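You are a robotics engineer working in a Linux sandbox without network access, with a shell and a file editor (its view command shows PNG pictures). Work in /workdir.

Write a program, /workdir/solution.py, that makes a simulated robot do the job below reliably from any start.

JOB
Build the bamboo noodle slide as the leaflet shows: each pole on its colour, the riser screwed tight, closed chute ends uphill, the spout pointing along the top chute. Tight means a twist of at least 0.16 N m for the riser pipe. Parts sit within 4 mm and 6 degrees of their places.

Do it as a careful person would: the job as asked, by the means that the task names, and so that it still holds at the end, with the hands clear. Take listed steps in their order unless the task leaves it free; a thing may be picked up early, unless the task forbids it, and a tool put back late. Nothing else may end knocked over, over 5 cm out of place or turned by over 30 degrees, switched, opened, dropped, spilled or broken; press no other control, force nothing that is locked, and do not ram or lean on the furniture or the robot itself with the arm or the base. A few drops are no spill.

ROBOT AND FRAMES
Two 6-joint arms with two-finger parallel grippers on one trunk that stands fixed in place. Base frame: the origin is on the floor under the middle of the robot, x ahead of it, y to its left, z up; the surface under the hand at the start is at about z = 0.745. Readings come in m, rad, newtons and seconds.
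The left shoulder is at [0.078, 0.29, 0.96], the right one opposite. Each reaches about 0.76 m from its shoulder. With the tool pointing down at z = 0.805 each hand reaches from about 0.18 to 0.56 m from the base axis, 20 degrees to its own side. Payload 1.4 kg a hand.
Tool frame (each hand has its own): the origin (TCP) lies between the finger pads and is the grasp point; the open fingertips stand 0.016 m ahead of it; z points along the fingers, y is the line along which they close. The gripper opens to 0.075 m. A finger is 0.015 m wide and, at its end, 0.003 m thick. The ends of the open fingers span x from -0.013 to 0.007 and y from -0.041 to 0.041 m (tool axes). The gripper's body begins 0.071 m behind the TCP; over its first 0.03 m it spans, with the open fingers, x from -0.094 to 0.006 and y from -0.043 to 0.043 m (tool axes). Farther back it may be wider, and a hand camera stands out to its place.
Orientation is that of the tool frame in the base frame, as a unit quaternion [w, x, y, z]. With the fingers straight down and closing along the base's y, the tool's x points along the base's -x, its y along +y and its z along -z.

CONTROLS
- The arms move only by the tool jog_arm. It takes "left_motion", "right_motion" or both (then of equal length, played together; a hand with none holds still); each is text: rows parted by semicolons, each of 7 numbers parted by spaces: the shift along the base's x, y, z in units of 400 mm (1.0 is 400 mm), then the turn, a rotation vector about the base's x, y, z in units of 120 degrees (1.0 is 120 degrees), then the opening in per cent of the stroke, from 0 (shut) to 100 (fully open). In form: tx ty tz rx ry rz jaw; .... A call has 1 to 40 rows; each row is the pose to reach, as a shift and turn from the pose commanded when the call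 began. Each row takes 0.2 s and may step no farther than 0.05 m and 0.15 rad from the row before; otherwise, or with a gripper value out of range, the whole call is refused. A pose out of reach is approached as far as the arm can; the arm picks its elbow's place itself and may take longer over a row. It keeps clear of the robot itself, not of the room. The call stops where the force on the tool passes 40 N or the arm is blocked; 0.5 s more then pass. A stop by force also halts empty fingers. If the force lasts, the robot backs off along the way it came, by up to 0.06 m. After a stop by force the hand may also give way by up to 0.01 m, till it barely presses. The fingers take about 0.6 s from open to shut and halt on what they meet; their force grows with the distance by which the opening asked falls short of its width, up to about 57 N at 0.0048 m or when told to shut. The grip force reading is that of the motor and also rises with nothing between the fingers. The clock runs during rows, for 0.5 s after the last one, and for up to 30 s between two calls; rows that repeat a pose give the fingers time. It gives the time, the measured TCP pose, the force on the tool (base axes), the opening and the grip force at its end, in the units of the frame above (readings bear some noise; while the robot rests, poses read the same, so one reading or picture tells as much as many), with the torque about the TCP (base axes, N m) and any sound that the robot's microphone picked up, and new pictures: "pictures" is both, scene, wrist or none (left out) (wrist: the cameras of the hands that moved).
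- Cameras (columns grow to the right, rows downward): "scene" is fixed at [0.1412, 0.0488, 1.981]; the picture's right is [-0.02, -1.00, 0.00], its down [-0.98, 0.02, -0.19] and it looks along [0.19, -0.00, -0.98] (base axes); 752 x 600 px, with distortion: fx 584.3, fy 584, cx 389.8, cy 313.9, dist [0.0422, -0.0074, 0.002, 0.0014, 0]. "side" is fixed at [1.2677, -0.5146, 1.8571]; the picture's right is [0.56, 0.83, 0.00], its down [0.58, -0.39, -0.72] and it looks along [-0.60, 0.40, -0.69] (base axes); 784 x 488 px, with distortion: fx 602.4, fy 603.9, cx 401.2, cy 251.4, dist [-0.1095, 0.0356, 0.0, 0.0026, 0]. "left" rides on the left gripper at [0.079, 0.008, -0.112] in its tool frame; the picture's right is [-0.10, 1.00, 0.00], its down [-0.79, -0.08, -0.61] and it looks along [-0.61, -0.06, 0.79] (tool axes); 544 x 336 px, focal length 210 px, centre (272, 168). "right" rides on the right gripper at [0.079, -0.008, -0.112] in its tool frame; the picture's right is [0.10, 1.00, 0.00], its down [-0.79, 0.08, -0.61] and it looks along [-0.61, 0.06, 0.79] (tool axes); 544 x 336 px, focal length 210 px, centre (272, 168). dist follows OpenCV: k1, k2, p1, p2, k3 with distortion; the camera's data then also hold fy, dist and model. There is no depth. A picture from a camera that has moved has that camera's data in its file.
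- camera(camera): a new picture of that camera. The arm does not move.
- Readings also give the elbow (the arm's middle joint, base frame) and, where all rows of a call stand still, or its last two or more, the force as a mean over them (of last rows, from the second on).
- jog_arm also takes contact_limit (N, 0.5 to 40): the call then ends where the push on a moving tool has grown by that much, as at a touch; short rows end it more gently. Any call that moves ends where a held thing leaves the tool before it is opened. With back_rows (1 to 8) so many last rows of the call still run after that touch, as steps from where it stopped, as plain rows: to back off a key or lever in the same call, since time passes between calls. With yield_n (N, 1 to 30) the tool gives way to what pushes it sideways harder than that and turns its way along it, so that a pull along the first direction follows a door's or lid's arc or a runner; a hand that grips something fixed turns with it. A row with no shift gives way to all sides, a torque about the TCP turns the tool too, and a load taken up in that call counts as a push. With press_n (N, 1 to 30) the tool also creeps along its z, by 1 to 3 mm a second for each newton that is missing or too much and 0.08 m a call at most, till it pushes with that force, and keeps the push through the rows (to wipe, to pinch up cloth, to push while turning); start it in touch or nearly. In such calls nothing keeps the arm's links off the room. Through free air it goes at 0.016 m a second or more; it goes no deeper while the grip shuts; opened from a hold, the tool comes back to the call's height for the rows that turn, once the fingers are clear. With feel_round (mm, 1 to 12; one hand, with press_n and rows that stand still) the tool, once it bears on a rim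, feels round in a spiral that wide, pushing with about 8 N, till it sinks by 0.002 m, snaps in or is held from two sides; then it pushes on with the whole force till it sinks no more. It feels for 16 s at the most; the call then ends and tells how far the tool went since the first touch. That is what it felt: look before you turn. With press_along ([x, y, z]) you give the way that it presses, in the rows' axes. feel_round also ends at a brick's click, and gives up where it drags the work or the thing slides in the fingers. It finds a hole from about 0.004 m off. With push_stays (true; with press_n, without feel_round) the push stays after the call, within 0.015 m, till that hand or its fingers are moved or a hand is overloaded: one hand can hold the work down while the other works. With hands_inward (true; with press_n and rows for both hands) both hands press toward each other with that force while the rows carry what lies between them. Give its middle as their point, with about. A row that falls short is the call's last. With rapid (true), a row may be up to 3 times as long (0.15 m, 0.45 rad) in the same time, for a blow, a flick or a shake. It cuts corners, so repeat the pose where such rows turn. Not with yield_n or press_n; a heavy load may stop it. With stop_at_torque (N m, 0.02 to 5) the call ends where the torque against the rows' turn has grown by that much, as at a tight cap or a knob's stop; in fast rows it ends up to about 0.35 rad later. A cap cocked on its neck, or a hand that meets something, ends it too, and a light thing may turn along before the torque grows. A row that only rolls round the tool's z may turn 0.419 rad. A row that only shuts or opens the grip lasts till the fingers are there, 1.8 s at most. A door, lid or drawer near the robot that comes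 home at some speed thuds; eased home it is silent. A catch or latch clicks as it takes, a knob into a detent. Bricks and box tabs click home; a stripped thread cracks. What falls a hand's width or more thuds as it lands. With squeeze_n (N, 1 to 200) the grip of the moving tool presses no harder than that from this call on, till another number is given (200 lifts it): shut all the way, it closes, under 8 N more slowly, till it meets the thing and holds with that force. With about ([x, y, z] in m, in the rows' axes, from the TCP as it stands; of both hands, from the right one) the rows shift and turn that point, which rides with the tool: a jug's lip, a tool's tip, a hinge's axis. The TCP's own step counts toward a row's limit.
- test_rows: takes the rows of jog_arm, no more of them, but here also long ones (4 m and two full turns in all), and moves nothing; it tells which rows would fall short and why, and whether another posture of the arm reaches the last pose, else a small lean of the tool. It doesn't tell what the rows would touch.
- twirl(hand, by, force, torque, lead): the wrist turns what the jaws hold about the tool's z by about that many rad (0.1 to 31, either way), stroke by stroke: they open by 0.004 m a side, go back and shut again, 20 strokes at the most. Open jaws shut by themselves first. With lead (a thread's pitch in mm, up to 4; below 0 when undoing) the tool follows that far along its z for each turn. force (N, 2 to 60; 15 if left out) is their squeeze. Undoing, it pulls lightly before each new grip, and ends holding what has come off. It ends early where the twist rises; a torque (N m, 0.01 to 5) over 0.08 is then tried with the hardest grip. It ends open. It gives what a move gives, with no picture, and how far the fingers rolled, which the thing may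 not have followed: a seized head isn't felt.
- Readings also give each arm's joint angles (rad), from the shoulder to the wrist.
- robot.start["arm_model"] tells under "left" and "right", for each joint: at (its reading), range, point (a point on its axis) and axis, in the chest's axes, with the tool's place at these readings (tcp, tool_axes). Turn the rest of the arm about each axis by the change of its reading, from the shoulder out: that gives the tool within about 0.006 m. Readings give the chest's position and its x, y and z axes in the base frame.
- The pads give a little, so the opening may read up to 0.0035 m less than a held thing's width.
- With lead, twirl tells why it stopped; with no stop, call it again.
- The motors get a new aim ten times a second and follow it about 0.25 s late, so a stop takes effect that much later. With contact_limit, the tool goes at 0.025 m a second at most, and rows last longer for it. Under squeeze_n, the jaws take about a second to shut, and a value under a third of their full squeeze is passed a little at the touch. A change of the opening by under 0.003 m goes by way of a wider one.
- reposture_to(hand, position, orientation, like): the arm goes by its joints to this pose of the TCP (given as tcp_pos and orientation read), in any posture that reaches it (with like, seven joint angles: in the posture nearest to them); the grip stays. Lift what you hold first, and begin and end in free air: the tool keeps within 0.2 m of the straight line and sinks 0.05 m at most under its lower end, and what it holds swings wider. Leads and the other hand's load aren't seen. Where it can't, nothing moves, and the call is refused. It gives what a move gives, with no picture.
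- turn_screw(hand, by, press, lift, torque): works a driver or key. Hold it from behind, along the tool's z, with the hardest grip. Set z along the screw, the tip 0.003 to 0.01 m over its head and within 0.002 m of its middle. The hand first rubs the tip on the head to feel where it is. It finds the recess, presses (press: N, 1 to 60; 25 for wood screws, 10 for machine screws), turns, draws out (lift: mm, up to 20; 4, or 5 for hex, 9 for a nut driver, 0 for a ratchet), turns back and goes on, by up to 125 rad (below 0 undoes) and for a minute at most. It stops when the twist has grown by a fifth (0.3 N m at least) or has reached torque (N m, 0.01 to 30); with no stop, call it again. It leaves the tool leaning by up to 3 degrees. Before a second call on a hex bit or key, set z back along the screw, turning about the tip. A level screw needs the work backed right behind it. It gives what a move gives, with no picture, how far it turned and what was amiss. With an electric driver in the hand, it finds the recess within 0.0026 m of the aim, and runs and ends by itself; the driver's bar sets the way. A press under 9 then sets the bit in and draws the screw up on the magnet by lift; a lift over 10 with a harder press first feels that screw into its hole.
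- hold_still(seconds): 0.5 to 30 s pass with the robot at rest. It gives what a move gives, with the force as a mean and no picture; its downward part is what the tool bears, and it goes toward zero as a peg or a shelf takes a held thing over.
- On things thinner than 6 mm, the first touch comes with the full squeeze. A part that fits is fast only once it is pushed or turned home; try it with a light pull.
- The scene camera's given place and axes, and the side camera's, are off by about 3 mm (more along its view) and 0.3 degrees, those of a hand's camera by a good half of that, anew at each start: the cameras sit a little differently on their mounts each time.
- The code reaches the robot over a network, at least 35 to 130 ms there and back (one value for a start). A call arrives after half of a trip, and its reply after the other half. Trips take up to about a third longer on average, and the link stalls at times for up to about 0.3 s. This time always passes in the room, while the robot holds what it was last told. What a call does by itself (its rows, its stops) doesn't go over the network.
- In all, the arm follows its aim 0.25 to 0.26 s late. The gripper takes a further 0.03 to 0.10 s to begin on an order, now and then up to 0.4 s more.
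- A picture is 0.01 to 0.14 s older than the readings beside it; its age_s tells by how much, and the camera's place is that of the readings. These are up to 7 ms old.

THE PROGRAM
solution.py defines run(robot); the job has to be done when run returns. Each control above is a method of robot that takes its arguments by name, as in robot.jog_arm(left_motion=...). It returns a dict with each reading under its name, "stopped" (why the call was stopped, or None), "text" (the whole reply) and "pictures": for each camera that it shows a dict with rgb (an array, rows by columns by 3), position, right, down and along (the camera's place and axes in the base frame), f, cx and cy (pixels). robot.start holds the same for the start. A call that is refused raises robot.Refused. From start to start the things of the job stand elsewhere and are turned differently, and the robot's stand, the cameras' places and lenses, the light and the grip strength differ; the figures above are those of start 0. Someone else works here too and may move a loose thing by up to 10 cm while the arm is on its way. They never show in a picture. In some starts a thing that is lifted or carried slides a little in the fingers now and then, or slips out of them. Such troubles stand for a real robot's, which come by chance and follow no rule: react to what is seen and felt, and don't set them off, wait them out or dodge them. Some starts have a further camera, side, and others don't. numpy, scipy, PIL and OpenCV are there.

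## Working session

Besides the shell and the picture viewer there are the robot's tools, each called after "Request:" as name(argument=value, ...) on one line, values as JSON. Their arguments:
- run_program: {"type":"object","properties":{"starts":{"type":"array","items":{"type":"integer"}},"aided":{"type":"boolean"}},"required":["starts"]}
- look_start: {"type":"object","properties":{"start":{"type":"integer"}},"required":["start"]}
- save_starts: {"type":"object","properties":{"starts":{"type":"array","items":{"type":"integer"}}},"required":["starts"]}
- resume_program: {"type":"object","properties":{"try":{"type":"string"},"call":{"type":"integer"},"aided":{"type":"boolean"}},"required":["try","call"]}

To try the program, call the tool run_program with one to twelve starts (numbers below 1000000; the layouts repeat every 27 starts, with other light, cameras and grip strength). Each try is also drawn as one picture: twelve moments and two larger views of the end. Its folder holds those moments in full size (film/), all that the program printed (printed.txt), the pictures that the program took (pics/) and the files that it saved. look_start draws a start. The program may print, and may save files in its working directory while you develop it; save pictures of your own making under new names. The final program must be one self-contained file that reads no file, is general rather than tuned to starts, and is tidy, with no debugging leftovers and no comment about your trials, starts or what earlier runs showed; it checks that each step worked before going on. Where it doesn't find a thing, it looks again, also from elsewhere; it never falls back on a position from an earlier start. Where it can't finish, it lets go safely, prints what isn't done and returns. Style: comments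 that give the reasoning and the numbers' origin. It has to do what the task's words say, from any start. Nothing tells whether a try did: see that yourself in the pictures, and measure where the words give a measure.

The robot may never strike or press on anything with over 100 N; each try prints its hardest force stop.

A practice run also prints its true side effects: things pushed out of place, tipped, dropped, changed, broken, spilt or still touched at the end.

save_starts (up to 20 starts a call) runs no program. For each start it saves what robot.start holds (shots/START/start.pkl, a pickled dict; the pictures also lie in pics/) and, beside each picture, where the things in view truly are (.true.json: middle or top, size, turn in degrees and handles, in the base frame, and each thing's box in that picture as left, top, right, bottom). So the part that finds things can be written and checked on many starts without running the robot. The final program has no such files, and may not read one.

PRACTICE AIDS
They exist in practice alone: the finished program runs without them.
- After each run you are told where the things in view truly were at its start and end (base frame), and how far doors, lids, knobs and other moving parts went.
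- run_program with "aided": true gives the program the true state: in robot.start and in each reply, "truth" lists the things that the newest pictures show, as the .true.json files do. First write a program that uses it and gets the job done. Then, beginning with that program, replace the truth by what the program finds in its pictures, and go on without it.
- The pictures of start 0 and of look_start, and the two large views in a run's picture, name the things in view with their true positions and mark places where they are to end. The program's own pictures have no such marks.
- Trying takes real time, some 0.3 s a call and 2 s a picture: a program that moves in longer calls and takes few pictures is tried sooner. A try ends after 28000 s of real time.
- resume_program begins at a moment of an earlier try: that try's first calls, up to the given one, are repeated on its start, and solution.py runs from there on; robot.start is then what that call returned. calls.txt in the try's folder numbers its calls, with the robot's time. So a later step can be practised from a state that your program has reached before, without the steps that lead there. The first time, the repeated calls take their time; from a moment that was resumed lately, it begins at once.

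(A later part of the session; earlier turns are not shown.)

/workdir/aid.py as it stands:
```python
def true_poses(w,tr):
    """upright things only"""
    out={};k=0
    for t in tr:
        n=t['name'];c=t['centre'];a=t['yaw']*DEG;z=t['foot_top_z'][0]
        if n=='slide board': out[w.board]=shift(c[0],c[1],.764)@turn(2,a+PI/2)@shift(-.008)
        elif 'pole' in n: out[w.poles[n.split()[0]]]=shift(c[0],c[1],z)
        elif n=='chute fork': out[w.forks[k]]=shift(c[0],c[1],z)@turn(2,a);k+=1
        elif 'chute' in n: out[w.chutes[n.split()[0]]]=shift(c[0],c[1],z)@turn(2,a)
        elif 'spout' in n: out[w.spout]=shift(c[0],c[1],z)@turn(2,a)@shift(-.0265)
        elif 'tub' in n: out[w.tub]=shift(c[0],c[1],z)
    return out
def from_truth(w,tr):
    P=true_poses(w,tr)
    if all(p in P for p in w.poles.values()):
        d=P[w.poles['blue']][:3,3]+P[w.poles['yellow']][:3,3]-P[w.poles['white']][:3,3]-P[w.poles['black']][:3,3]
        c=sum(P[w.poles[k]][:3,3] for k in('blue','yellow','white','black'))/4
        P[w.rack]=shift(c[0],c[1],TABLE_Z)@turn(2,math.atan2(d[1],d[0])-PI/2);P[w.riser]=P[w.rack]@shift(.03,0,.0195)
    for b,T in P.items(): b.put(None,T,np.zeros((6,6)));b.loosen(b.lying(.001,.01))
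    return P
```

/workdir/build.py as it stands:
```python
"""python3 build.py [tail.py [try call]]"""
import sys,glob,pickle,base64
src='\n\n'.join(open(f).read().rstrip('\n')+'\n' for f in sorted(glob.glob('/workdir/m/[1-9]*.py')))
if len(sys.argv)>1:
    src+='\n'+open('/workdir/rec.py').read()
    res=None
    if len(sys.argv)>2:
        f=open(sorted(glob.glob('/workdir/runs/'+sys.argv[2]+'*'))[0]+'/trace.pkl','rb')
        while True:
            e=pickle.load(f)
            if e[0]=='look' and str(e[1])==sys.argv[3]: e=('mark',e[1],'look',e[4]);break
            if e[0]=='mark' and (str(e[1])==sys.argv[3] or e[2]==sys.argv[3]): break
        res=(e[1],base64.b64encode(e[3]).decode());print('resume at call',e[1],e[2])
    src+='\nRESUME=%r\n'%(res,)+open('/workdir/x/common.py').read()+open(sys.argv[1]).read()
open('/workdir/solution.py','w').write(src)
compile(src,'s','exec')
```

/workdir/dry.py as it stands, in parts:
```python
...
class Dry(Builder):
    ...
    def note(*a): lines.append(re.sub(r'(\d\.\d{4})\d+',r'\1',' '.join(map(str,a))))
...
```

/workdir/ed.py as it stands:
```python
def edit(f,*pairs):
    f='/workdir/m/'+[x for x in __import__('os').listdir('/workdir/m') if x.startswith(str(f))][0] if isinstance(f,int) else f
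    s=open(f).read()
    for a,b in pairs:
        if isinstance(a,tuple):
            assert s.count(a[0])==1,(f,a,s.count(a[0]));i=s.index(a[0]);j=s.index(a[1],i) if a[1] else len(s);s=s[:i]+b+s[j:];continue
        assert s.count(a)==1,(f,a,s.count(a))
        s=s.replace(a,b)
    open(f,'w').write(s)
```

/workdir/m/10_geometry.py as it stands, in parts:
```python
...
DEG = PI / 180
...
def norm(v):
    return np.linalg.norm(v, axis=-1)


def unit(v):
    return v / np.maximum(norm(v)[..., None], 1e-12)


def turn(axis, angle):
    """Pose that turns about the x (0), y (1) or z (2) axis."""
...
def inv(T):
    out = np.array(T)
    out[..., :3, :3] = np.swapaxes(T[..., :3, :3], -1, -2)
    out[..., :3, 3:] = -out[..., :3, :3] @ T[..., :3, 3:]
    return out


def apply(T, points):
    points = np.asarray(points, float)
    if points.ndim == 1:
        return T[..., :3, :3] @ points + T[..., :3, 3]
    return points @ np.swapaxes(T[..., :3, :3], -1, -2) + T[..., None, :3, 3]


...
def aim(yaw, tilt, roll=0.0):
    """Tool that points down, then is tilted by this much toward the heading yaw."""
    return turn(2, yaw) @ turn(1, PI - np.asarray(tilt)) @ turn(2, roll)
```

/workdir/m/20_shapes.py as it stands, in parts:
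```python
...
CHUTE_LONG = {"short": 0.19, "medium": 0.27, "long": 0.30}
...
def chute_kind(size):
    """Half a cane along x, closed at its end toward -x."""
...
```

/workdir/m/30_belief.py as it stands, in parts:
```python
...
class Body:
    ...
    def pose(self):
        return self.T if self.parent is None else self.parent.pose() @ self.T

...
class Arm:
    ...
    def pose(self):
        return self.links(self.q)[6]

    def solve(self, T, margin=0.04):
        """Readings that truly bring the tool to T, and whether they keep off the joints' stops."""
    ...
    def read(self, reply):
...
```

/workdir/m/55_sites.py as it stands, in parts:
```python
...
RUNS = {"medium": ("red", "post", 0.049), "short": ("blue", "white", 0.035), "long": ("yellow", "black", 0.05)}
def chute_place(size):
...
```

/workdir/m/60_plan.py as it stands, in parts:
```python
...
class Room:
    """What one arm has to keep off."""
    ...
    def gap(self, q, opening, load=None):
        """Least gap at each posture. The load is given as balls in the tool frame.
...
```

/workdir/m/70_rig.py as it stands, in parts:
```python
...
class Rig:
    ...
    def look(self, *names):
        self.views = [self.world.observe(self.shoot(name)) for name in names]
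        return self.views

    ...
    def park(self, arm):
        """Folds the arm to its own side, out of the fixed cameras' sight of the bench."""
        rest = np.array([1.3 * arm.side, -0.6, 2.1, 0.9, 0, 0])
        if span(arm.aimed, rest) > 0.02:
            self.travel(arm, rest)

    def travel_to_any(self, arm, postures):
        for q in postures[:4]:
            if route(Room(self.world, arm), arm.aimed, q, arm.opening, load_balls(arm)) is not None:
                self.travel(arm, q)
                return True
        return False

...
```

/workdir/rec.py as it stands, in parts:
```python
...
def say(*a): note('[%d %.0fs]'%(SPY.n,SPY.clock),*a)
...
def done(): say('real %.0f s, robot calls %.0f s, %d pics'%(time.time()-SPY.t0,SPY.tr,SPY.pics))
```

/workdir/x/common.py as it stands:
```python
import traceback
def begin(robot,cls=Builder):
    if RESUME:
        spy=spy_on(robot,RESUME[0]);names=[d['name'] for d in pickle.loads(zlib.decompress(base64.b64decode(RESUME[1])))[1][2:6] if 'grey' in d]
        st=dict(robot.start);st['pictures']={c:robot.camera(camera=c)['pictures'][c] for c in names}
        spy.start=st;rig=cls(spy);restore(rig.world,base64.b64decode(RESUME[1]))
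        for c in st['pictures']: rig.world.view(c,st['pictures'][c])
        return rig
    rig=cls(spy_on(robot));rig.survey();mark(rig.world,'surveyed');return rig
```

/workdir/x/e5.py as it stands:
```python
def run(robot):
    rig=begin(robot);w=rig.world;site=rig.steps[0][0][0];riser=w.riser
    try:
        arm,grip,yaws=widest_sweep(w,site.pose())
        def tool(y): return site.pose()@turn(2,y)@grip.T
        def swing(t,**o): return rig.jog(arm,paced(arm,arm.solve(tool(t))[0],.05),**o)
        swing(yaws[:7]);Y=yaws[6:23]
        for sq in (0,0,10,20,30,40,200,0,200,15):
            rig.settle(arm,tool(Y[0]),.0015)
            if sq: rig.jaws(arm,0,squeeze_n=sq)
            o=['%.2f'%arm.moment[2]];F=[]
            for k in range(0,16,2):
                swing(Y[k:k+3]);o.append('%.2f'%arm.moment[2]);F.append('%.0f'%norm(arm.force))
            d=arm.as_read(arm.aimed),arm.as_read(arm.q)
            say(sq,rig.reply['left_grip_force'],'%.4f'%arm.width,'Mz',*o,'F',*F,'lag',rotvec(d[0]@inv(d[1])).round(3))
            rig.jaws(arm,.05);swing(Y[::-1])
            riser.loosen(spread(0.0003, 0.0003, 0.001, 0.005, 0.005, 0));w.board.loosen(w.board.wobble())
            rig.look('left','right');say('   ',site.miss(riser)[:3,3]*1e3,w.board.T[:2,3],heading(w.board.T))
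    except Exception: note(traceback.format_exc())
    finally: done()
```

```bash
cd /workdir && grep -h "FINAL" runs/019_start14*/log.txt | cut -c1-150; ls runs/019_start14/ ; cat runs/019_start14/printed.txt | head; tail -5 runs/019_start14/calls.txt | cut -c1-200
```

```text
[1459 2471s] FINAL riser [-0.6 -0.2  1.4] [ 0.  0. -0.]
[1459 2471s] FINAL yellow pole [ 0.2 -0.3  0.7] [ 0. -0.  0.]
[1459 2471s] FINAL black pole [0.1 0.2 0.1] [-0.1  0.1  0. ]
[1459 2471s] FINAL blue pole [ 0.4 -0.1  0.3] [-0.2 -0.1 -0. ]
[1459 2471s] FINAL white pole [0.2 0.3 0.2] [ 0.   0.1 -0. ]
[1459 2471s] FINAL red pole [-0.   0.4  0.6] [-0.1  0.   0. ]
[1459 2471s] FINAL fork [-0.   0.6  0.1] [ 0.  -0.2  0.3]
[1459 2471s] FINAL fork [0.2 0.6 0.2] [0.2 0.  0.7]
[1459 2471s] FINAL fork [-0.5  0.2  0. ] [-0.1 -0.1 -0.2]
[1459 2471s] FINAL fork [0.2 0.2 0.2] [ 0.1  0.1 -0.3]
[1459 2471s] FINAL fork [0.6 0.1 0.3] [0.3 0.3 0.5]
[1459 2471s] FINAL tub [ 0.2 -0.6  0.6] [ 0.3  0.1 -0. ]
[1459 2471s] FINAL strainer [ 2.4  1.5 -0.9] [-0.2 -0.4 -0. ]
[1459 2471s] FINAL medium chute [-1.5 -0.1  0.7] [0.9 0.5 0. ]
[1459 2471s] FINAL short chute [-0.7  0.   0.5] [ 0.1 -0.  -0. ]
[1459 2471s] FINAL long chute [1.3 1.3 0.1] [-0.3 -0.  -0.2]
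[1459 2471s] FINAL spout [-0.9  0.8 -0.7] [-0.4  0.3 -2.1]
calls.txt
film
film.png
log.txt
pics
printed.txt
solution.py
trace.pkl
the right arm was stopped: stopped in row 3 (right hand): the force on the tool passed its limit at 44 N (the readings are from after the stop); the commanded pose is now the measured one
the fork is not where it was
the strainer did not stay where it was put
the slide is built
1455 2463.2 s jog_arm
1456 2469.8 s jog_arm
1457 2470.8 s jog_arm
1458 2470.9 s camera
1459 2471.2 s camera
```

View /workdir/runs/019_start14/film.png

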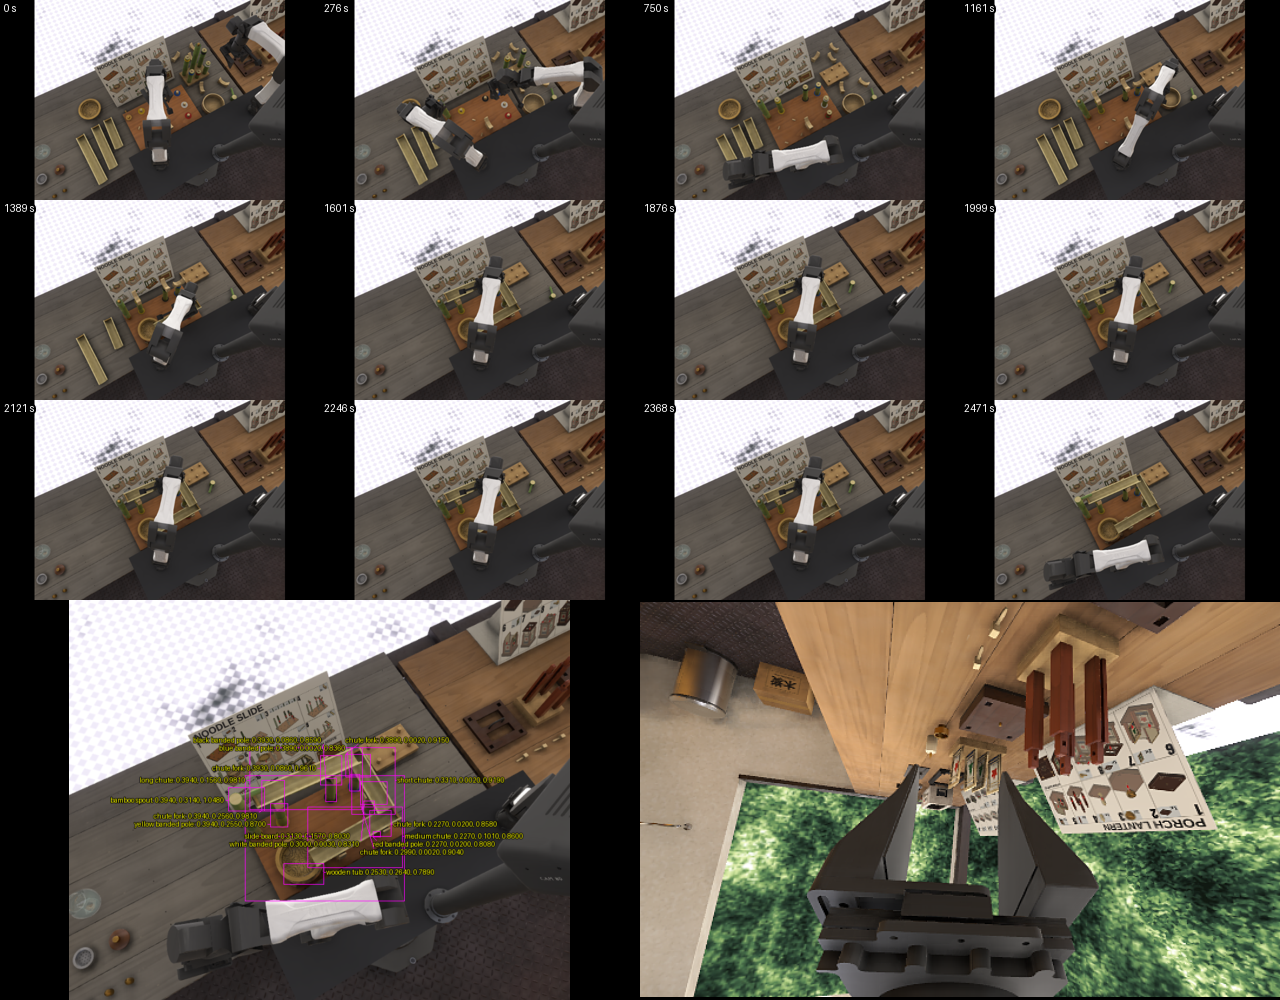

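```bash
cd /workdir && ls -t v | head -80 | tr '\n' ' '; ls pics | head; ls runs | head -30 | tr '\n' ' '
```

```text
m.png a.txt dry14.txt b.txt dry16.txt dry1.txt dry13.txt dry26.txt dry25.txt dry12.txt dry24.txt dry11.txt dry23.txt dry10.txt dry22.txt dry9.txt dry21.txt dry8.txt dry20.txt dry7.txt dry19.txt dry6.txt dry18.txt dry5.txt dry17.txt dry4.txt dry3.txt dry2.txt dry15.txt dry0.txt d2.txt d1.txt f0.txt f1.txt a.png b.png fail.pkl m1.png w.png scene.png all2.png all1.png all0.png leaf.png 003_start21 004_start0 005_start21 005_start4 005_start8 006_start0 007_start0 007_start1 007_start15 007_start4 008_start0 008_start1 008_start15 008_start4 009_start0 010_start0 011_start0 011_start10 012_start0 013_start0 013_start1 013_start3 013_start4 013_start8 014_start0 014_start1 014_start3 014_start4 014_start8 015_start0 
```

View /workdir/v/leaf.png

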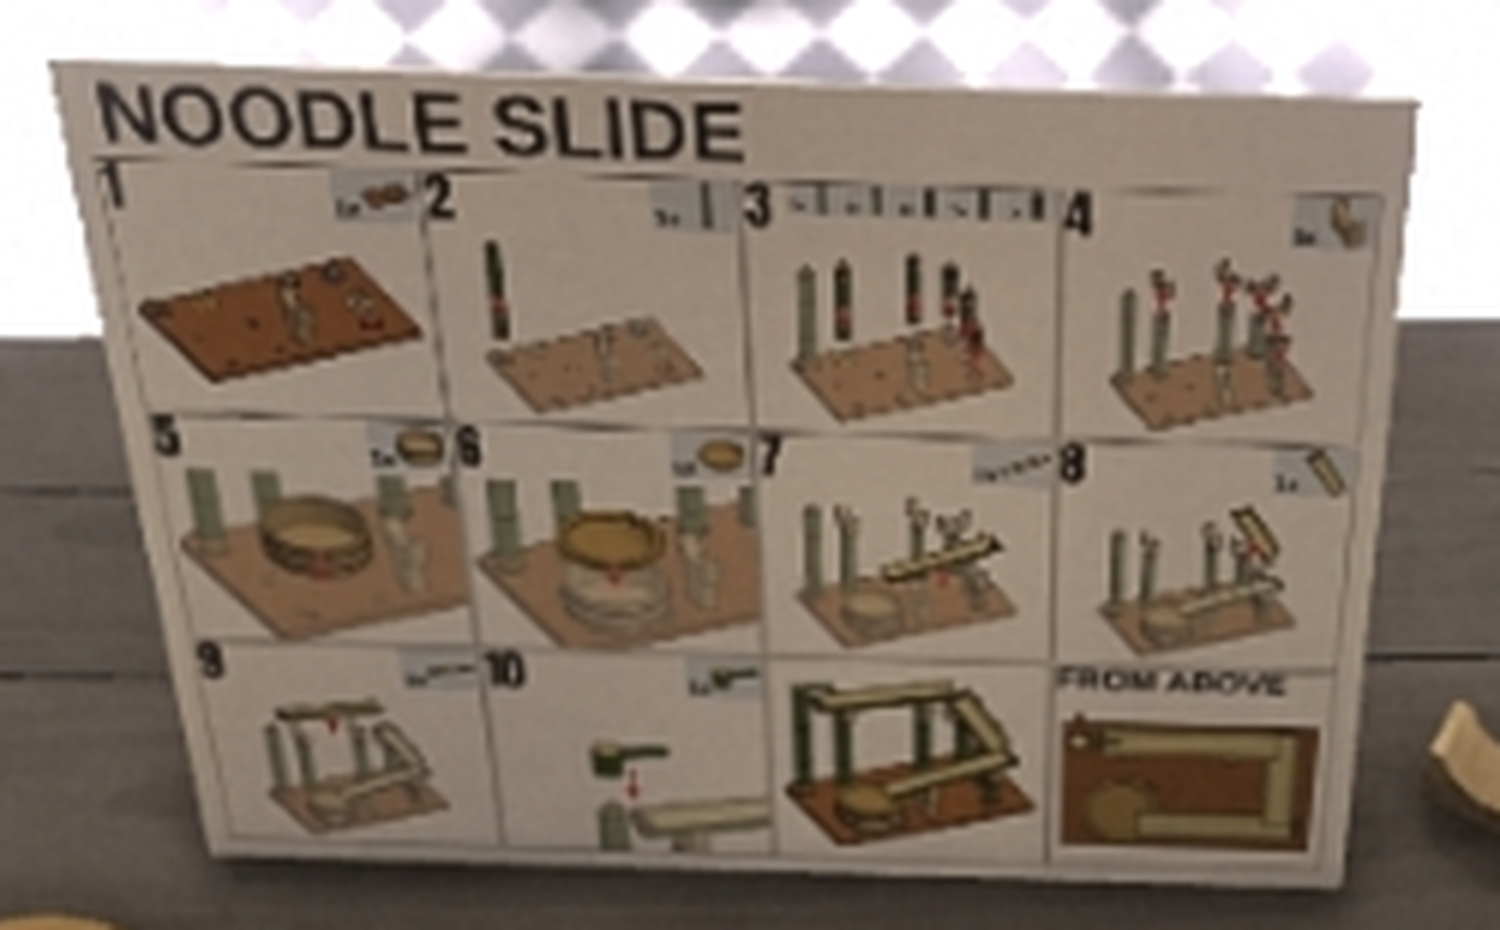

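```bash
cd /workdir && ls runs | tr '\n' ' '; echo; ls -la v | head -50; grep -ln "leaflet" *.py x/* src/* | tr '\n' ' '; du -sh runs; df -h . | tail -1
```

```text
003_start21 004_start0 005_start21 005_start4 005_start8 006_start0 007_start0 007_start1 007_start15 007_start4 008_start0 008_start1 008_start15 008_start4 009_start0 010_start0 011_start0 011_start10 012_start0 013_start0 013_start1 013_start3 013_start4 013_start8 014_start0 014_start1 014_start3 014_start4 014_start8 015_start0 015_start8 016_start0 017_start0 017_start1 017_start13 017_start21 017_start25 017_start5 018_start1 018_start13 018_start5 018_start9 019_start10 019_start14 019_start16 019_start18 019_start2 019_start24 019_start3 019_start6 
total 23640
drwxr-xr-x  2 agent agent    4096 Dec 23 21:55 .
drwxr-xr-x 14 agent agent    4096 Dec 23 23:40 ..
-rw-r--r--  1 agent agent 1717936 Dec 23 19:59 a.png
-rw-r--r--  1 agent agent     241 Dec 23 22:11 a.txt
-rw-r--r--  1 agent agent 3767030 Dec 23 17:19 all0.png
-rw-r--r--  1 agent agent 3999723 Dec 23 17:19 all1.png
-rw-r--r--  1 agent agent 3945229 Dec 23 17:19 all2.png
-rw-r--r--  1 agent agent  918128 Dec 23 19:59 b.png
-rw-r--r--  1 agent agent     136 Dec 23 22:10 b.txt
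-rw-r--r--  1 agent agent     866 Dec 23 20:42 d1.txt
-rw-r--r--  1 agent agent     940 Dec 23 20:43 d2.txt
-rw-r--r--  1 agent agent   18017 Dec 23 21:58 dry0.txt
-rw-r--r--  1 agent agent   22698 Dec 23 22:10 dry1.txt
-rw-r--r--  1 agent agent   19413 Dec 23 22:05 dry10.txt
-rw-r--r--  1 agent agent   18249 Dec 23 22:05 dry11.txt
-rw-r--r--  1 agent agent   18734 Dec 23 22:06 dry12.txt
-rw-r--r--  1 agent agent   20660 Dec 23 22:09 dry13.txt
-rw-r--r--  1 agent agent   18325 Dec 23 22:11 dry14.txt
-rw-r--r--  1 agent agent   18302 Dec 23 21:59 dry15.txt
-rw-r--r--  1 agent agent   18858 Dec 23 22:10 dry16.txt
-rw-r--r--  1 agent agent   19984 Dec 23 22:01 dry17.txt
-rw-r--r--  1 agent agent   18377 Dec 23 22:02 dry18.txt
-rw-r--r--  1 agent agent   19393 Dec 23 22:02 dry19.txt
-rw-r--r--  1 agent agent   20733 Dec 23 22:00 dry2.txt
-rw-r--r--  1 agent agent   18172 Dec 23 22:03 dry20.txt
-rw-r--r--  1 agent agent   18841 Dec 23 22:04 dry21.txt
-rw-r--r--  1 agent agent   18834 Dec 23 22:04 dry22.txt
-rw-r--r--  1 agent agent   18075 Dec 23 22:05 dry23.txt
-rw-r--r--  1 agent agent   20441 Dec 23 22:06 dry24.txt
-rw-r--r--  1 agent agent   19811 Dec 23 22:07 dry25.txt
-rw-r--r--  1 agent agent   18808 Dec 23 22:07 dry26.txt
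-rw-r--r--  1 agent agent   17568 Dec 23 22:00 dry3.txt
-rw-r--r--  1 agent agent   18748 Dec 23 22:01 dry4.txt
-rw-r--r--  1 agent agent   20009 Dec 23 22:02 dry5.txt
-rw-r--r--  1 agent agent   20048 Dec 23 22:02 dry6.txt
-rw-r--r--  1 agent agent   18256 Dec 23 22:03 dry7.txt
-rw-r--r--  1 agent agent   18281 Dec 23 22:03 dry8.txt
-rw-r--r--  1 agent agent   20149 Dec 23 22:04 dry9.txt
-rw-r--r--  1 agent agent     947 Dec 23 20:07 f0.txt
-rw-r--r--  1 agent agent    1135 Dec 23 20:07 f1.txt
-rw-r--r--  1 agent agent    6859 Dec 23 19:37 fail.pkl
-rw-r--r--  1 agent agent  793441 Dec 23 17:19 leaf.png
-rw-r--r--  1 agent agent  298401 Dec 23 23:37 m.png
-rw-r--r--  1 agent agent 3242033 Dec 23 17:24 m1.png
-rw-r--r--  1 agent agent 1484107 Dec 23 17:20 scene.png
-rw-r--r--  1 agent agent 3412825 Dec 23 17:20 w.png
dev.py dry.py e5.py feas.py lit.py mkw.py rec.py solution.py t21.py why.py 7.6G	runs
/dev/vda        252G  9.2G   72G  12% /
```

```bash
cd /workdir && python3 -c "
import cv2,numpy as np
ims=[cv2.imread('v/%s.png'%n) for n in ('a','b','m1','w')]
print([i.shape for i in ims])
ims=[cv2.resize(i,(600,400),interpolation=cv2.INTER_AREA) for i in ims]
cv2.imwrite('v/m.png',np.vstack([np.hstack(ims[:2]),np.hstack(ims[2:])]))"; cat e5.py | head -30; ls x src
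```

```text
[(672, 1632, 3), (336, 1632, 3), (1600, 1740, 3), (1464, 1568, 3)]
exec(open('ed.py').read())
edit(20,("""    return Kind(pieces, solids, upright=shift(z=BOARD_THICK + FEET))""",
"""    # It is slid by its post. A hand that points along the push bends least.
    grips = [pinch((*POST, z), 0, t, 0.01, 0.022, 0.045, 10 * z - 0.5 * t) for z in (0.035, 0.05, 0.065) for t in degrees(-15, 45)]
    return Kind(pieces, solids, grips=grips, upright=shift(z=BOARD_THICK + FEET))"""))
edit(30,("""    def jacobian(self):
        S = self.screws""","""    def give(self, q, force):
        \"\"\"How far the command has to lead the joints for the tool to push with this force.\"\"\"
        frames = self.chain(q)
        return force @ (adjoint(shift(*-frames[6][:3, 3])) @ self.screws(frames))[:3] / STIFFNESS

    def jacobian(self):
        S = self.screws"""),
("HIGHEST = np.array([2.58, 2.0595, 3.0543, 1.5359, 1.5359, 2.0595])\n","HIGHEST = np.array([2.58, 2.0595, 3.0543, 1.5359, 1.5359, 2.0595])\nSTIFFNESS = np.array([80, 80, 80, 10, 10, 10])          # N m per rad: the torque read over the lag\n"))
edit(75,("""    def take(self, part, hold):
        arm, grip, planned""","""    def reach_for(self, part, hold):
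        \"\"\"Brings the open fingers round the part. Gives the pose that the tool should have there.\"\"\"
        arm, grip, planned"""),
("norm(apply(part.pose(), part.kind.balls[:, :3]) - apply(planned, part.kind.balls[:, :3])).max()","norm(apply(part.pose(), part.kind.shape.points) - apply(planned, part.kind.shape.points)).max()"),
(("        lies, turned = tool()","        self.jaws(arm, 0.0, squeeze_n=200)"),'''        return tool()

    def shove(self, body, hold, way):
        """Slides a thing along the bench and lets go of it there."""
        arm, grip = hold.arm, hold.grip
        self.reach_for(body, hold)
        # The tub has 3 mm of headroom under the shelf. Held fast, it would tilt with the hand and wedge.
        self.jaws(arm, grip.width + 0.005 if body is self.world.tub else 0.0, squeeze_n=200)
        start, push, gone = arm.pose(), 0.0, 0.0
        try:
            # The push grows only as long as the thing does not follow.
src:
e1.py
e2.py
e3.py
x_base.py
x_vis.py

x:
common.py
e1.py
e2.py
e3.py
e4.py
e5.py
full.py
s1.py
```

View /workdir/v/m.png

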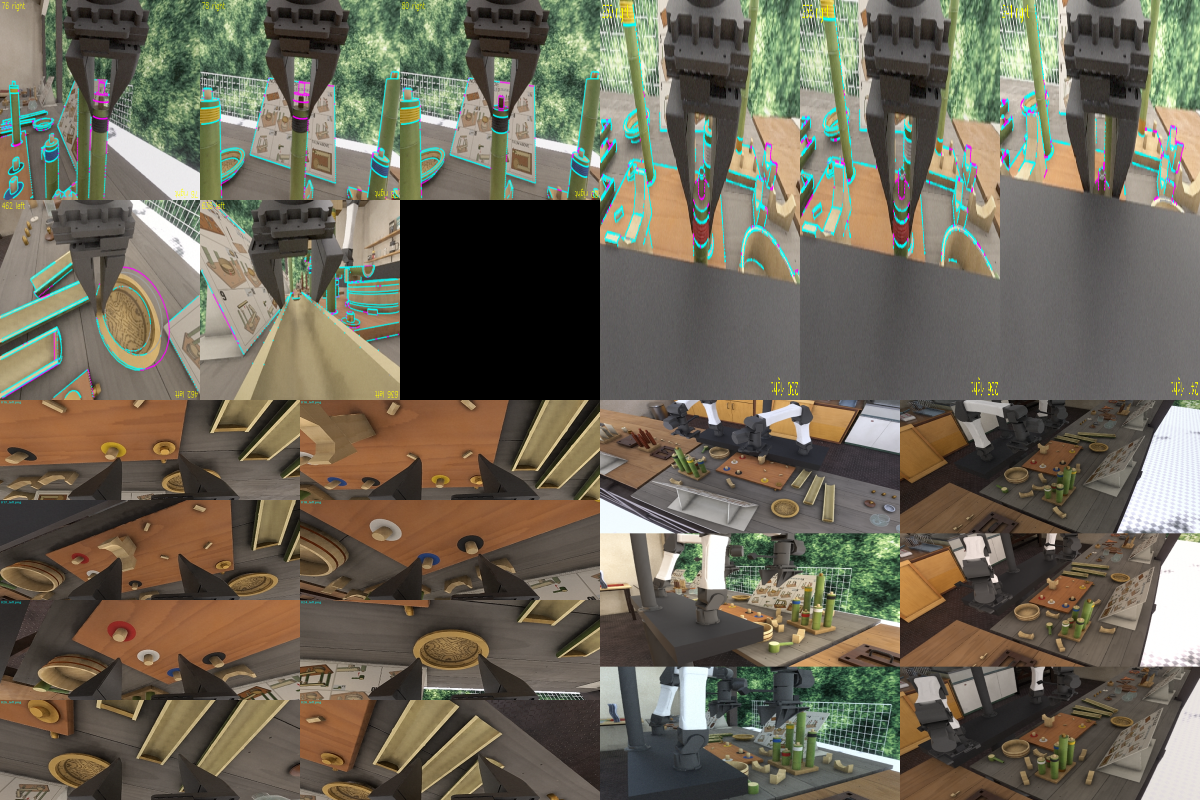

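```bash
cd /workdir && cat > x/leaf.py <<'E'
def run(robot):
    try:
        rig=begin(robot);w=rig.world;rng=np.random.default_rng(0);out=[]
        arm=w.arms[1]
        for name,(y,h),n in (('plan',(-0.152,0.05),14),('final',(-0.05,0.05),10),('spout',(0.05,0.05),4)):
            for k in range(n):
                S=w.leaflet.pose()@turn(1,30*DEG)
                c=apply(S,(0,y,h));corners=apply(S,[(0,y+a,h+b) for a,b in((-.05,-.04),(.05,-.04),(.05,.04),(-.05,.04))])
                N=30000
                tool=aim(rng.uniform(-1.5,1.5,N),rng.uniform(-.3,1.6,N),rng.uniform(-1.8,1.8,N))
                ray=unit(np.c_[rng.uniform(-0.9,0.9,N),rng.uniform(-0.6,0.1,N),np.ones(N)])
                ray=((tool@arm.camera.T)[:,:3,:3]@ray[...,None])[...,0]*rng.uniform(.09,.22,(N,1))
                tool[:,:3,3]=c-ray-tool[:,:3,:3]@arm.camera.T[:3,3]
                q,ok=arm.solve(tool,0.1)
                P=apply(inv(tool@arm.camera.T),corners);uv=P[...,:2]/np.maximum(P[...,2:],1e-3)*210+[272,168]
                ok&=((uv>4)&(uv<[540,332])&(P[...,2:]>.03)).all((1,2))&((uv[...,1].max(1)<165))
                d1,d2=uv[:,1]-uv[:,0]+uv[:,2]-uv[:,3],uv[:,3]-uv[:,0]+uv[:,2]-uv[:,1]
                area=norm(d1)*np.abs(np.cross(unit(d1),d2))**.7
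                ok[ok]=Room(w,arm).gap(q[ok],arm.opening)>0.022
                order=np.argsort(-area[ok]);say(name,ok.sum(),norm(d1)[ok][order[:1]]/2)
                if rig.travel_to_any(arm,q[ok][order]):
                    v=rig.look(arm.name)[0];out.append((name,v.rgb.astype(np.uint8),v.T,v.f,v.c,w.leaflet.pose()))
        pickle.dump(out,open('leaf.pkl','wb'));rig.park(arm)
    except Exception: note(traceback.format_exc());print(traceback.format_exc()[-600:])
    finally: done()
E
python3 build.py x/leaf.py
```

```text
(no output)
```

Request:
run_program(starts=[10])

```text
start 10: the program ran to its end; ended at 182 s after 90 calls; force stops 0; side effects: none; picture: runs/020_start10/film.png
truly, at the start (base frame, m): slide board middle [0.284, 0.14, 0.803], turned -91.0 degrees; medium chute middle [0.325, 0.516, 0.757], turned 180.0 degrees; short chute middle [0.296, 0.438, 0.757], turned 176.0 degrees; long chute middle [0.382, 0.626, 0.757], turned 165.0 degrees; red banded pole middle [0.425, -0.18, 0.808], turned -90.0 degrees; chute fork middle [0.512, 0.076, 0.765], turned 70.0 degrees; blue banded pole middle [0.425, -0.12, 0.836], turned -90.0 degrees; chute fork middle [0.567, -0.198, 0.765], turned 93.0 degrees; white banded pole middle [0.425, -0.24, 0.831], turned -90.0 degrees; chute fork middle [0.33, -0.14, 0.765], turned 57.0 degrees; yellow banded pole middle [0.485, -0.12, 0.87], turned -90.0 degrees; chute fork middle [0.379, -0.32, 0.765], turned -108.0 degrees; black banded pole middle [0.485, -0.24, 0.859], turned -90.0 degrees; chute fork middle [0.543, -0.303, 0.765], turned -168.0 degrees; bamboo spout middle [0.268, -0.317, 0.762], turned 15.0 degrees; wooden tub middle [0.208, -0.16, 0.769], turned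 -90.0 degrees
truly, at the end (base frame, m): slide board middle [0.284, 0.14, 0.803], turned -91.0 degrees; medium chute middle [0.325, 0.516, 0.757], turned 180.0 degrees; short chute middle [0.296, 0.438, 0.757], turned 176.0 degrees; long chute middle [0.382, 0.626, 0.757], turned 165.0 degrees; red banded pole middle [0.425, -0.18, 0.808], turned -90.0 degrees; chute fork middle [0.512, 0.076, 0.765], turned 70.0 degrees; blue banded pole middle [0.425, -0.12, 0.836], turned -90.0 degrees; chute fork middle [0.567, -0.198, 0.765], turned 93.0 degrees; white banded pole middle [0.425, -0.24, 0.831], turned -90.0 degrees; chute fork middle [0.33, -0.14, 0.765], turned 57.0 degrees; yellow banded pole middle [0.485, -0.12, 0.87], turned -90.0 degrees; chute fork middle [0.379, -0.32, 0.765], turned -108.0 degrees; black banded pole middle [0.485, -0.24, 0.859], turned -90.0 degrees; chute fork middle [0.543, -0.303, 0.765], turned -168.0 degrees; bamboo spout middle [0.268, -0.317, 0.762], turned 15.0 degrees; wooden tub middle [0.208, -0.16, 0.769], turned -90.0 degrees
```

```bash
cd /workdir && grep -E "plan|final|spout|Error" runs/020_start10/log.txt | head -30 | awk '{printf "%s %s %s; ",$3,$4,$5}'; cat > lf.py <<'E'
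exec(open('dev.py').read())
out=pickle.load(open('runs/020_start10/leaf.pkl','rb'));S=10
res={}
for name,(y,h) in (('plan',(-0.152,0.05)),('final',(-0.05,0.05)),('spout',(0.05,0.05))):
    ims=[]
    for n,rgb,T,f,c,L in out:
        if n!=name: continue
        F=inv(T)@L@turn(1,30*DEG)
        # sheet px -> image px
        A=np.array([[0,0,0],[-1e-3/S,0,y+.06],[0,-1e-3/S,h+.048],[0,0,1]])
        H=np.array([[f[0],0,c[0],0],[0,f[1],c[1],0],[0,0,1,0]])@F@A
        ims.append((rgb,H))
    size=(120*S,96*S)
    def warp(rgb,H): return cv2.warpPerspective(rgb.astype(np.float32),H,size,flags=cv2.INTER_LANCZOS4|cv2.WARP_INVERSE_MAP,borderMode=cv2.BORDER_REPLICATE)
    ref=warp(*ims[0]);mask=np.zeros(size[::-1],np.uint8);mask[100:-100,110:-110]=1
    for it in range(2):
        acc=[]
        for i,(rgb,H) in enumerate(ims):
            g=warp(rgb,H);W=np.eye(3,dtype=np.float32)
            try:
                for blur in (61,15): cc,W=cv2.findTransformECC(ref.mean(2),g.mean(2),W,cv2.MOTION_HOMOGRAPHY,(3,30,1e-5),mask,blur)
            except cv2.error: print('fail');continue
            ims[i]=rgb,H@W
            if cc>.95: acc.append(warp(rgb,H@W))
        ref=np.mean(acc,0);print(name,len(acc))
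    res[name]=ref,ims
    cv2.imwrite('v/lf_%s.png'%name,(ref*1.3).clip(0,255)[:,:,::-1])
pickle.dump(res,open('v/lf.pkl','wb'))
E
python3 lf.py
```

```text
plan 37 [167.4255]; plan 34 [147.2041]; plan 23 [140.6923]; plan 30 [150.6157]; plan 24 [137.1851]; plan 29 [143.5005]; plan 21 [161.8928]; plan 25 [140.5447]; plan 33 [157.5925]; plan 32 [147.4566]; plan 28 [148.9277]; plan 19 [148.559]; plan 26 [137.101]; plan 37 [169.1678]; final 63 [140.576]; final 47 [136.4431]; final 50 [164.2813]; final 57 [163.1096]; final 63 [132.7669]; final 59 [152.9557]; final 63 [158.6659]; final 56 [160.4087]; final 70 [147.2327]; final 58 [141.8887]; spout 49 [133.3669]; spout 47 [140.7858]; spout 54 [121.0916]; spout 41 [129.6329]; plan 12
plan 14
final 10
final 10
spout 4
spout 4[ WARN:0@32.413] global loadsave.cpp:1063 imwrite_ Unsupported depth image for selected encoder is fallbacked to CV_8U.
```

View /workdir/v/lf_plan.png

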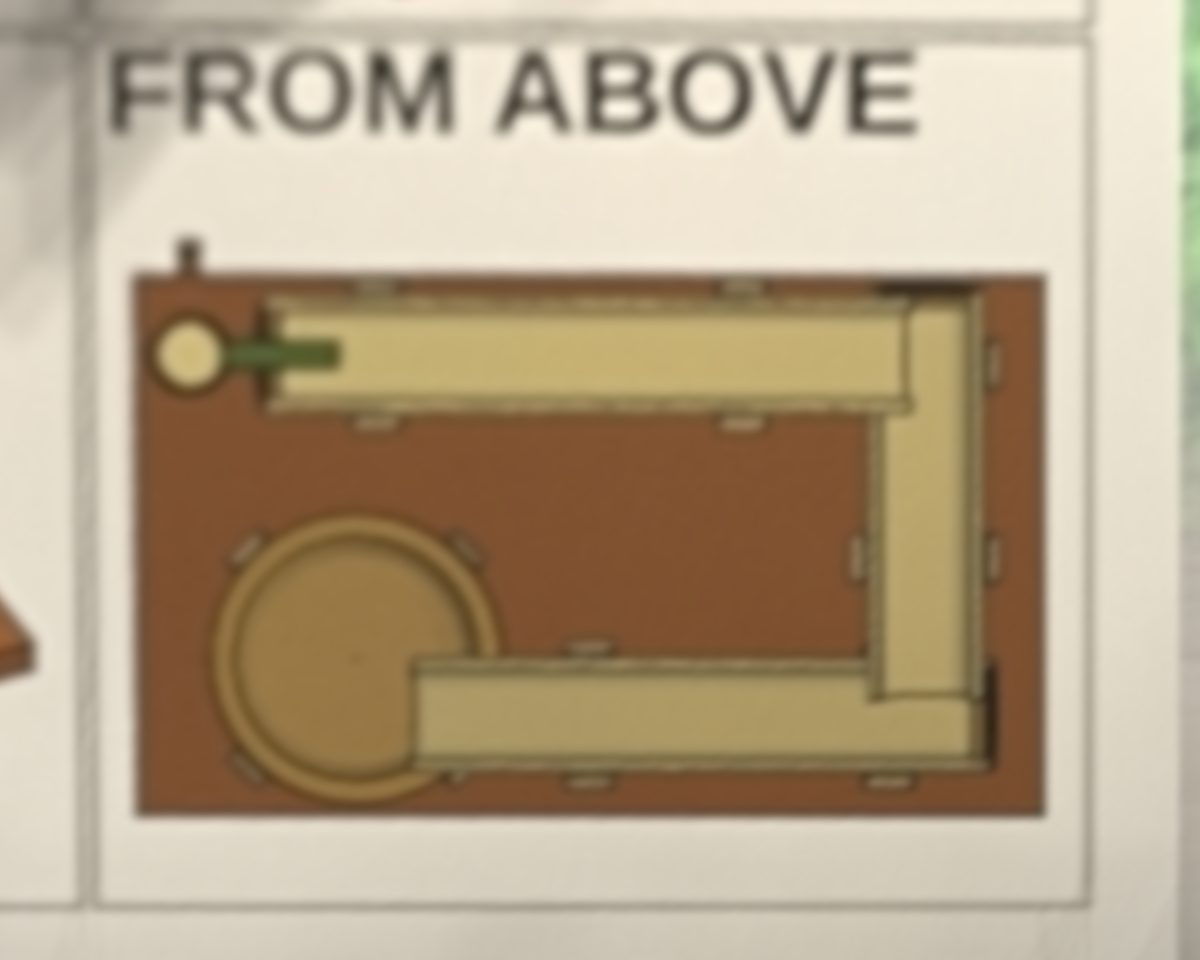

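```bash
cd /workdir && cat > lf2.py <<'E'
exec(open('dev.py').read())
from scipy.ndimage import map_coordinates
ref,ims=pickle.load(open('v/lf.pkl','rb'))['plan'];g=ref.mean(2)
# board outline: darkest line
def line(p0,p1):
    p0,p1=np.array(p0,float),np.array(p1,float);n=unit(p1-p0)[::-1]*[-1,1];pts=[]
    for s in np.linspace(.05,.95,40):
        t=np.arange(-10,10,.1);P=p0+s*(p1-p0)+t[:,None]*n;v=map_coordinates(g,P.T[::-1],order=3);d=np.abs(np.gradient(v));k=d.argmax();pts.append(P[k])
    pts=np.array(pts);vx,vy,x,y=cv2.fitLine(pts.astype(np.float32),cv2.DIST_HUBER,0,.01,.01).ravel();return np.cross([x,y,1],[x+vx,y+vy,1])
C=[(135,274),(1046,274),(1044,816),(137,816)];Ls=[line(C[i],C[(i+1)%4]) for i in range(4)]
X=np.array([np.cross(Ls[i-1],Ls[i]) for i in range(4)]);X=X[:,:2]/X[:,2:];print(X)
S=3;e=0.9 # outline swells the board
dst=np.array([(-210-e,-125-e),(210+e,-125-e),(210+e,125+e),(-210-e,125+e)])*S+[660,420]
H=cv2.getPerspectiveTransform(X.astype(np.float32),dst.astype(np.float32));R=cv2.warpPerspective(ref,H,(1320,840),flags=cv2.INTER_CUBIC);G=R.mean(2)
px=lambda x,y:np.array([660-y*1e3*S,420-x*1e3*S])
def prof(x,y,axis,w=.002,half=.012):
    t=np.arange(-half,half,.0001);v=0
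    for o in np.linspace(-w,w,7): v=v+map_coordinates(G,px(*((x+t,y+o+0*t) if axis==0 else (x+o+0*t,y+t)))[::-1],order=3)/7
    k=[i for i in range(1,len(t)-1) if v[i]<v[i-1] and v[i]<=v[i+1] and v[max(0,i-30):i+30].max()-v[i]>6];d=np.gradient(v);j=[i for i in range(1,len(t)-1) if abs(d[i])>abs(d[i-1]) and abs(d[i])>=abs(d[i+1]) and abs(d[i])>.5]
    return 'dark',[round(((x,y)[axis]+t[i])*1e3,1) for i in k],'edges',[(round(((x,y)[axis]+t[i])*1e3,1),round(d[i],1)) for i in j]
def centre(x,y,axis,half=.018):
    t=np.arange(-half,half,.0001);v=map_coordinates(R[...,1],px(*((x+t,y+0*t) if axis==0 else (x+0*t,y+t)))[::-1],order=3);v=(v-np.median(np.r_[v[:30],v[-30:]])).clip(0);v=(v>v.max()/2)*1.;return round(((x,y)[axis]+(t*v).sum()/v.sum())*1e3,1),v.sum()/10
print('yellow',centre(.0565,.0983,1),centre(.1195,.0983,1),'black',centre(.0565,-.0706,1),centre(.1195,-.0706,1))
print('blue',centre(.0842,-.1865,0),'white',centre(-.0054,-.1865,0),centre(-.0054,-.1235,0))
print('red',centre(-.1095,-.1385,1),'post',centre(-.1095,.0007,1),centre(-.0465,.0007,1))
out=(R*1.3).clip(0,255).astype(np.uint8)[:,:,::-1].copy()
for size in RUNS:
    T=chute_place(size);L=CHUTE_LONG[size]/2;ax=0 if size=='short' else 1
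    for nm,p in (('closed bottom',(-L,0,0)),('closed rim',(-L,.023,.024)),('closed rim',(-L,-.023,.024)),('open floor',(L,0.008,.004)),('open rim',(L,.023,.024)),('open rim',(L,-.023,.024))):
        P=apply(T,p);print(size,nm,round(P[ax]*1e3,1),*prof(P[0],P[1],ax,.001 if 'rim' in nm else .003))
    k=chute_kind(size).shape
    for a,b in k.edges[k.sharp]: cv2.line(out,*(tuple((px(*apply(T,k.points[i])[:2])*16).astype(int)) for i in (a,b)),(255,255,0),1,cv2.LINE_AA,4)
cv2.imwrite('v/m.png',out)
E
python3 lf2.py
```

```text
[[ 132.2357  271.0788]
 [1045.5539  274.089 ]
 [1045.4875  817.8201]
 [ 133.8093  816.7072]]
yellow (98.7, 17.7) (99.3, 16.1) black (-70.4, 17.2) (-70.7, 16.4)
blue (84.0, 14.6) white (-5.9, 15.4) (-5.2, 17.5)
red (-138.0, 16.9) post (0.7, 15.7) (0.3, 15.7)
medium closed bottom -190.2 dark [-185.5] edges [(-189.8, -0.8), (-188.7, -0.9), (-187.7, -0.8), (-183.8, 0.7), (-182.8, 0.9), (-181.7, 0.9), (-180.7, 0.6)]
medium closed rim -187.5 dark [-186.4] edges [(-188.8, -0.6), (-184.0, 0.7), (-182.9, 0.6)]
medium closed rim -187.5 dark [-186.1] edges [(-188.8, -0.6), (-183.9, 0.7), (-182.8, 0.8), (-181.7, 0.9), (-180.7, 0.7)]
medium open floor 78.5 dark [82.6] edges [(78.1, -0.7), (79.2, -0.8), (80.2, -0.7)]
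medium open rim 80.7 dark [84.5] edges [(80.4, -0.5), (81.3, -0.6), (82.5, -0.5)]
medium open rim 80.7 dark [81.8] edges []
short closed bottom 122.1 dark [118.9] edges [(110.4, -1.0), (111.6, -0.8), (112.9, -0.8), (114.0, -0.8), (115.2, -0.7), (116.3, -0.6), (121.4, 1.1), (122.5, 1.5), (123.7, 1.9), (124.8, 2.0), (126.0, 1.9), (127.1, 1.7), (128.2, 1.3), (129.4, 0.8)]
short closed rim 119.2 dark [119.6] edges [(115.2, -0.7), (116.3, -0.8), (117.3, -0.8), (122.4, 1.2), (123.5, 1.5), (124.7, 1.8), (125.9, 1.9), (127.0, 1.8), (128.1, 1.5), (129.2, 1.1)]
short closed rim 119.2 dark [119.2] edges [(113.3, -0.6), (114.3, -0.8), (115.4, -0.9), (116.5, -0.8), (121.7, 0.9), (122.8, 1.3), (124.0, 1.6), (125.0, 1.8), (126.2, 1.9), (127.3, 1.7), (128.5, 1.3), (129.5, 0.8)]
short open floor -66.9 dark [-68.6] edges [(-71.7, -0.8), (-70.7, -1.0), (-69.8, -0.7), (-66.9, 0.9), (-66.0, 0.9), (-65.1, 0.6)]
short open rim -69.4 dark [-71.8] edges [(-69.6, 0.6), (-68.6, 0.5)]
short open rim -69.4 dark [-69.7] edges [(-73.9, -1.0), (-73.0, -1.3), (-71.9, -1.2), (-70.9, -0.7)]
long closed bottom 151.2 dark [] edges []
long closed rim 148.3 dark [153.1] edges [(147.6, -0.6), (148.7, -0.6), (149.9, -0.6)]
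long closed rim 148.3 dark [152.3] edges [(147.3, -0.7), (148.4, -0.8), (149.5, -0.7)]
long open floor -147.2 dark [-145.8] edges [(-149.3, -0.7), (-148.3, -0.9), (-147.4, -0.8), (-144.5, 0.7), (-143.6, 1.0), (-142.5, 0.9), (-141.5, 0.6)]
long open rim -149.6 dark [-148.8] edges [(-146.0, 0.5)]
long open rim -149.6 dark [-147.1] edges [(-151.8, -0.7), (-150.7, -0.8), (-149.7, -0.8), (-148.6, -0.5)]
```

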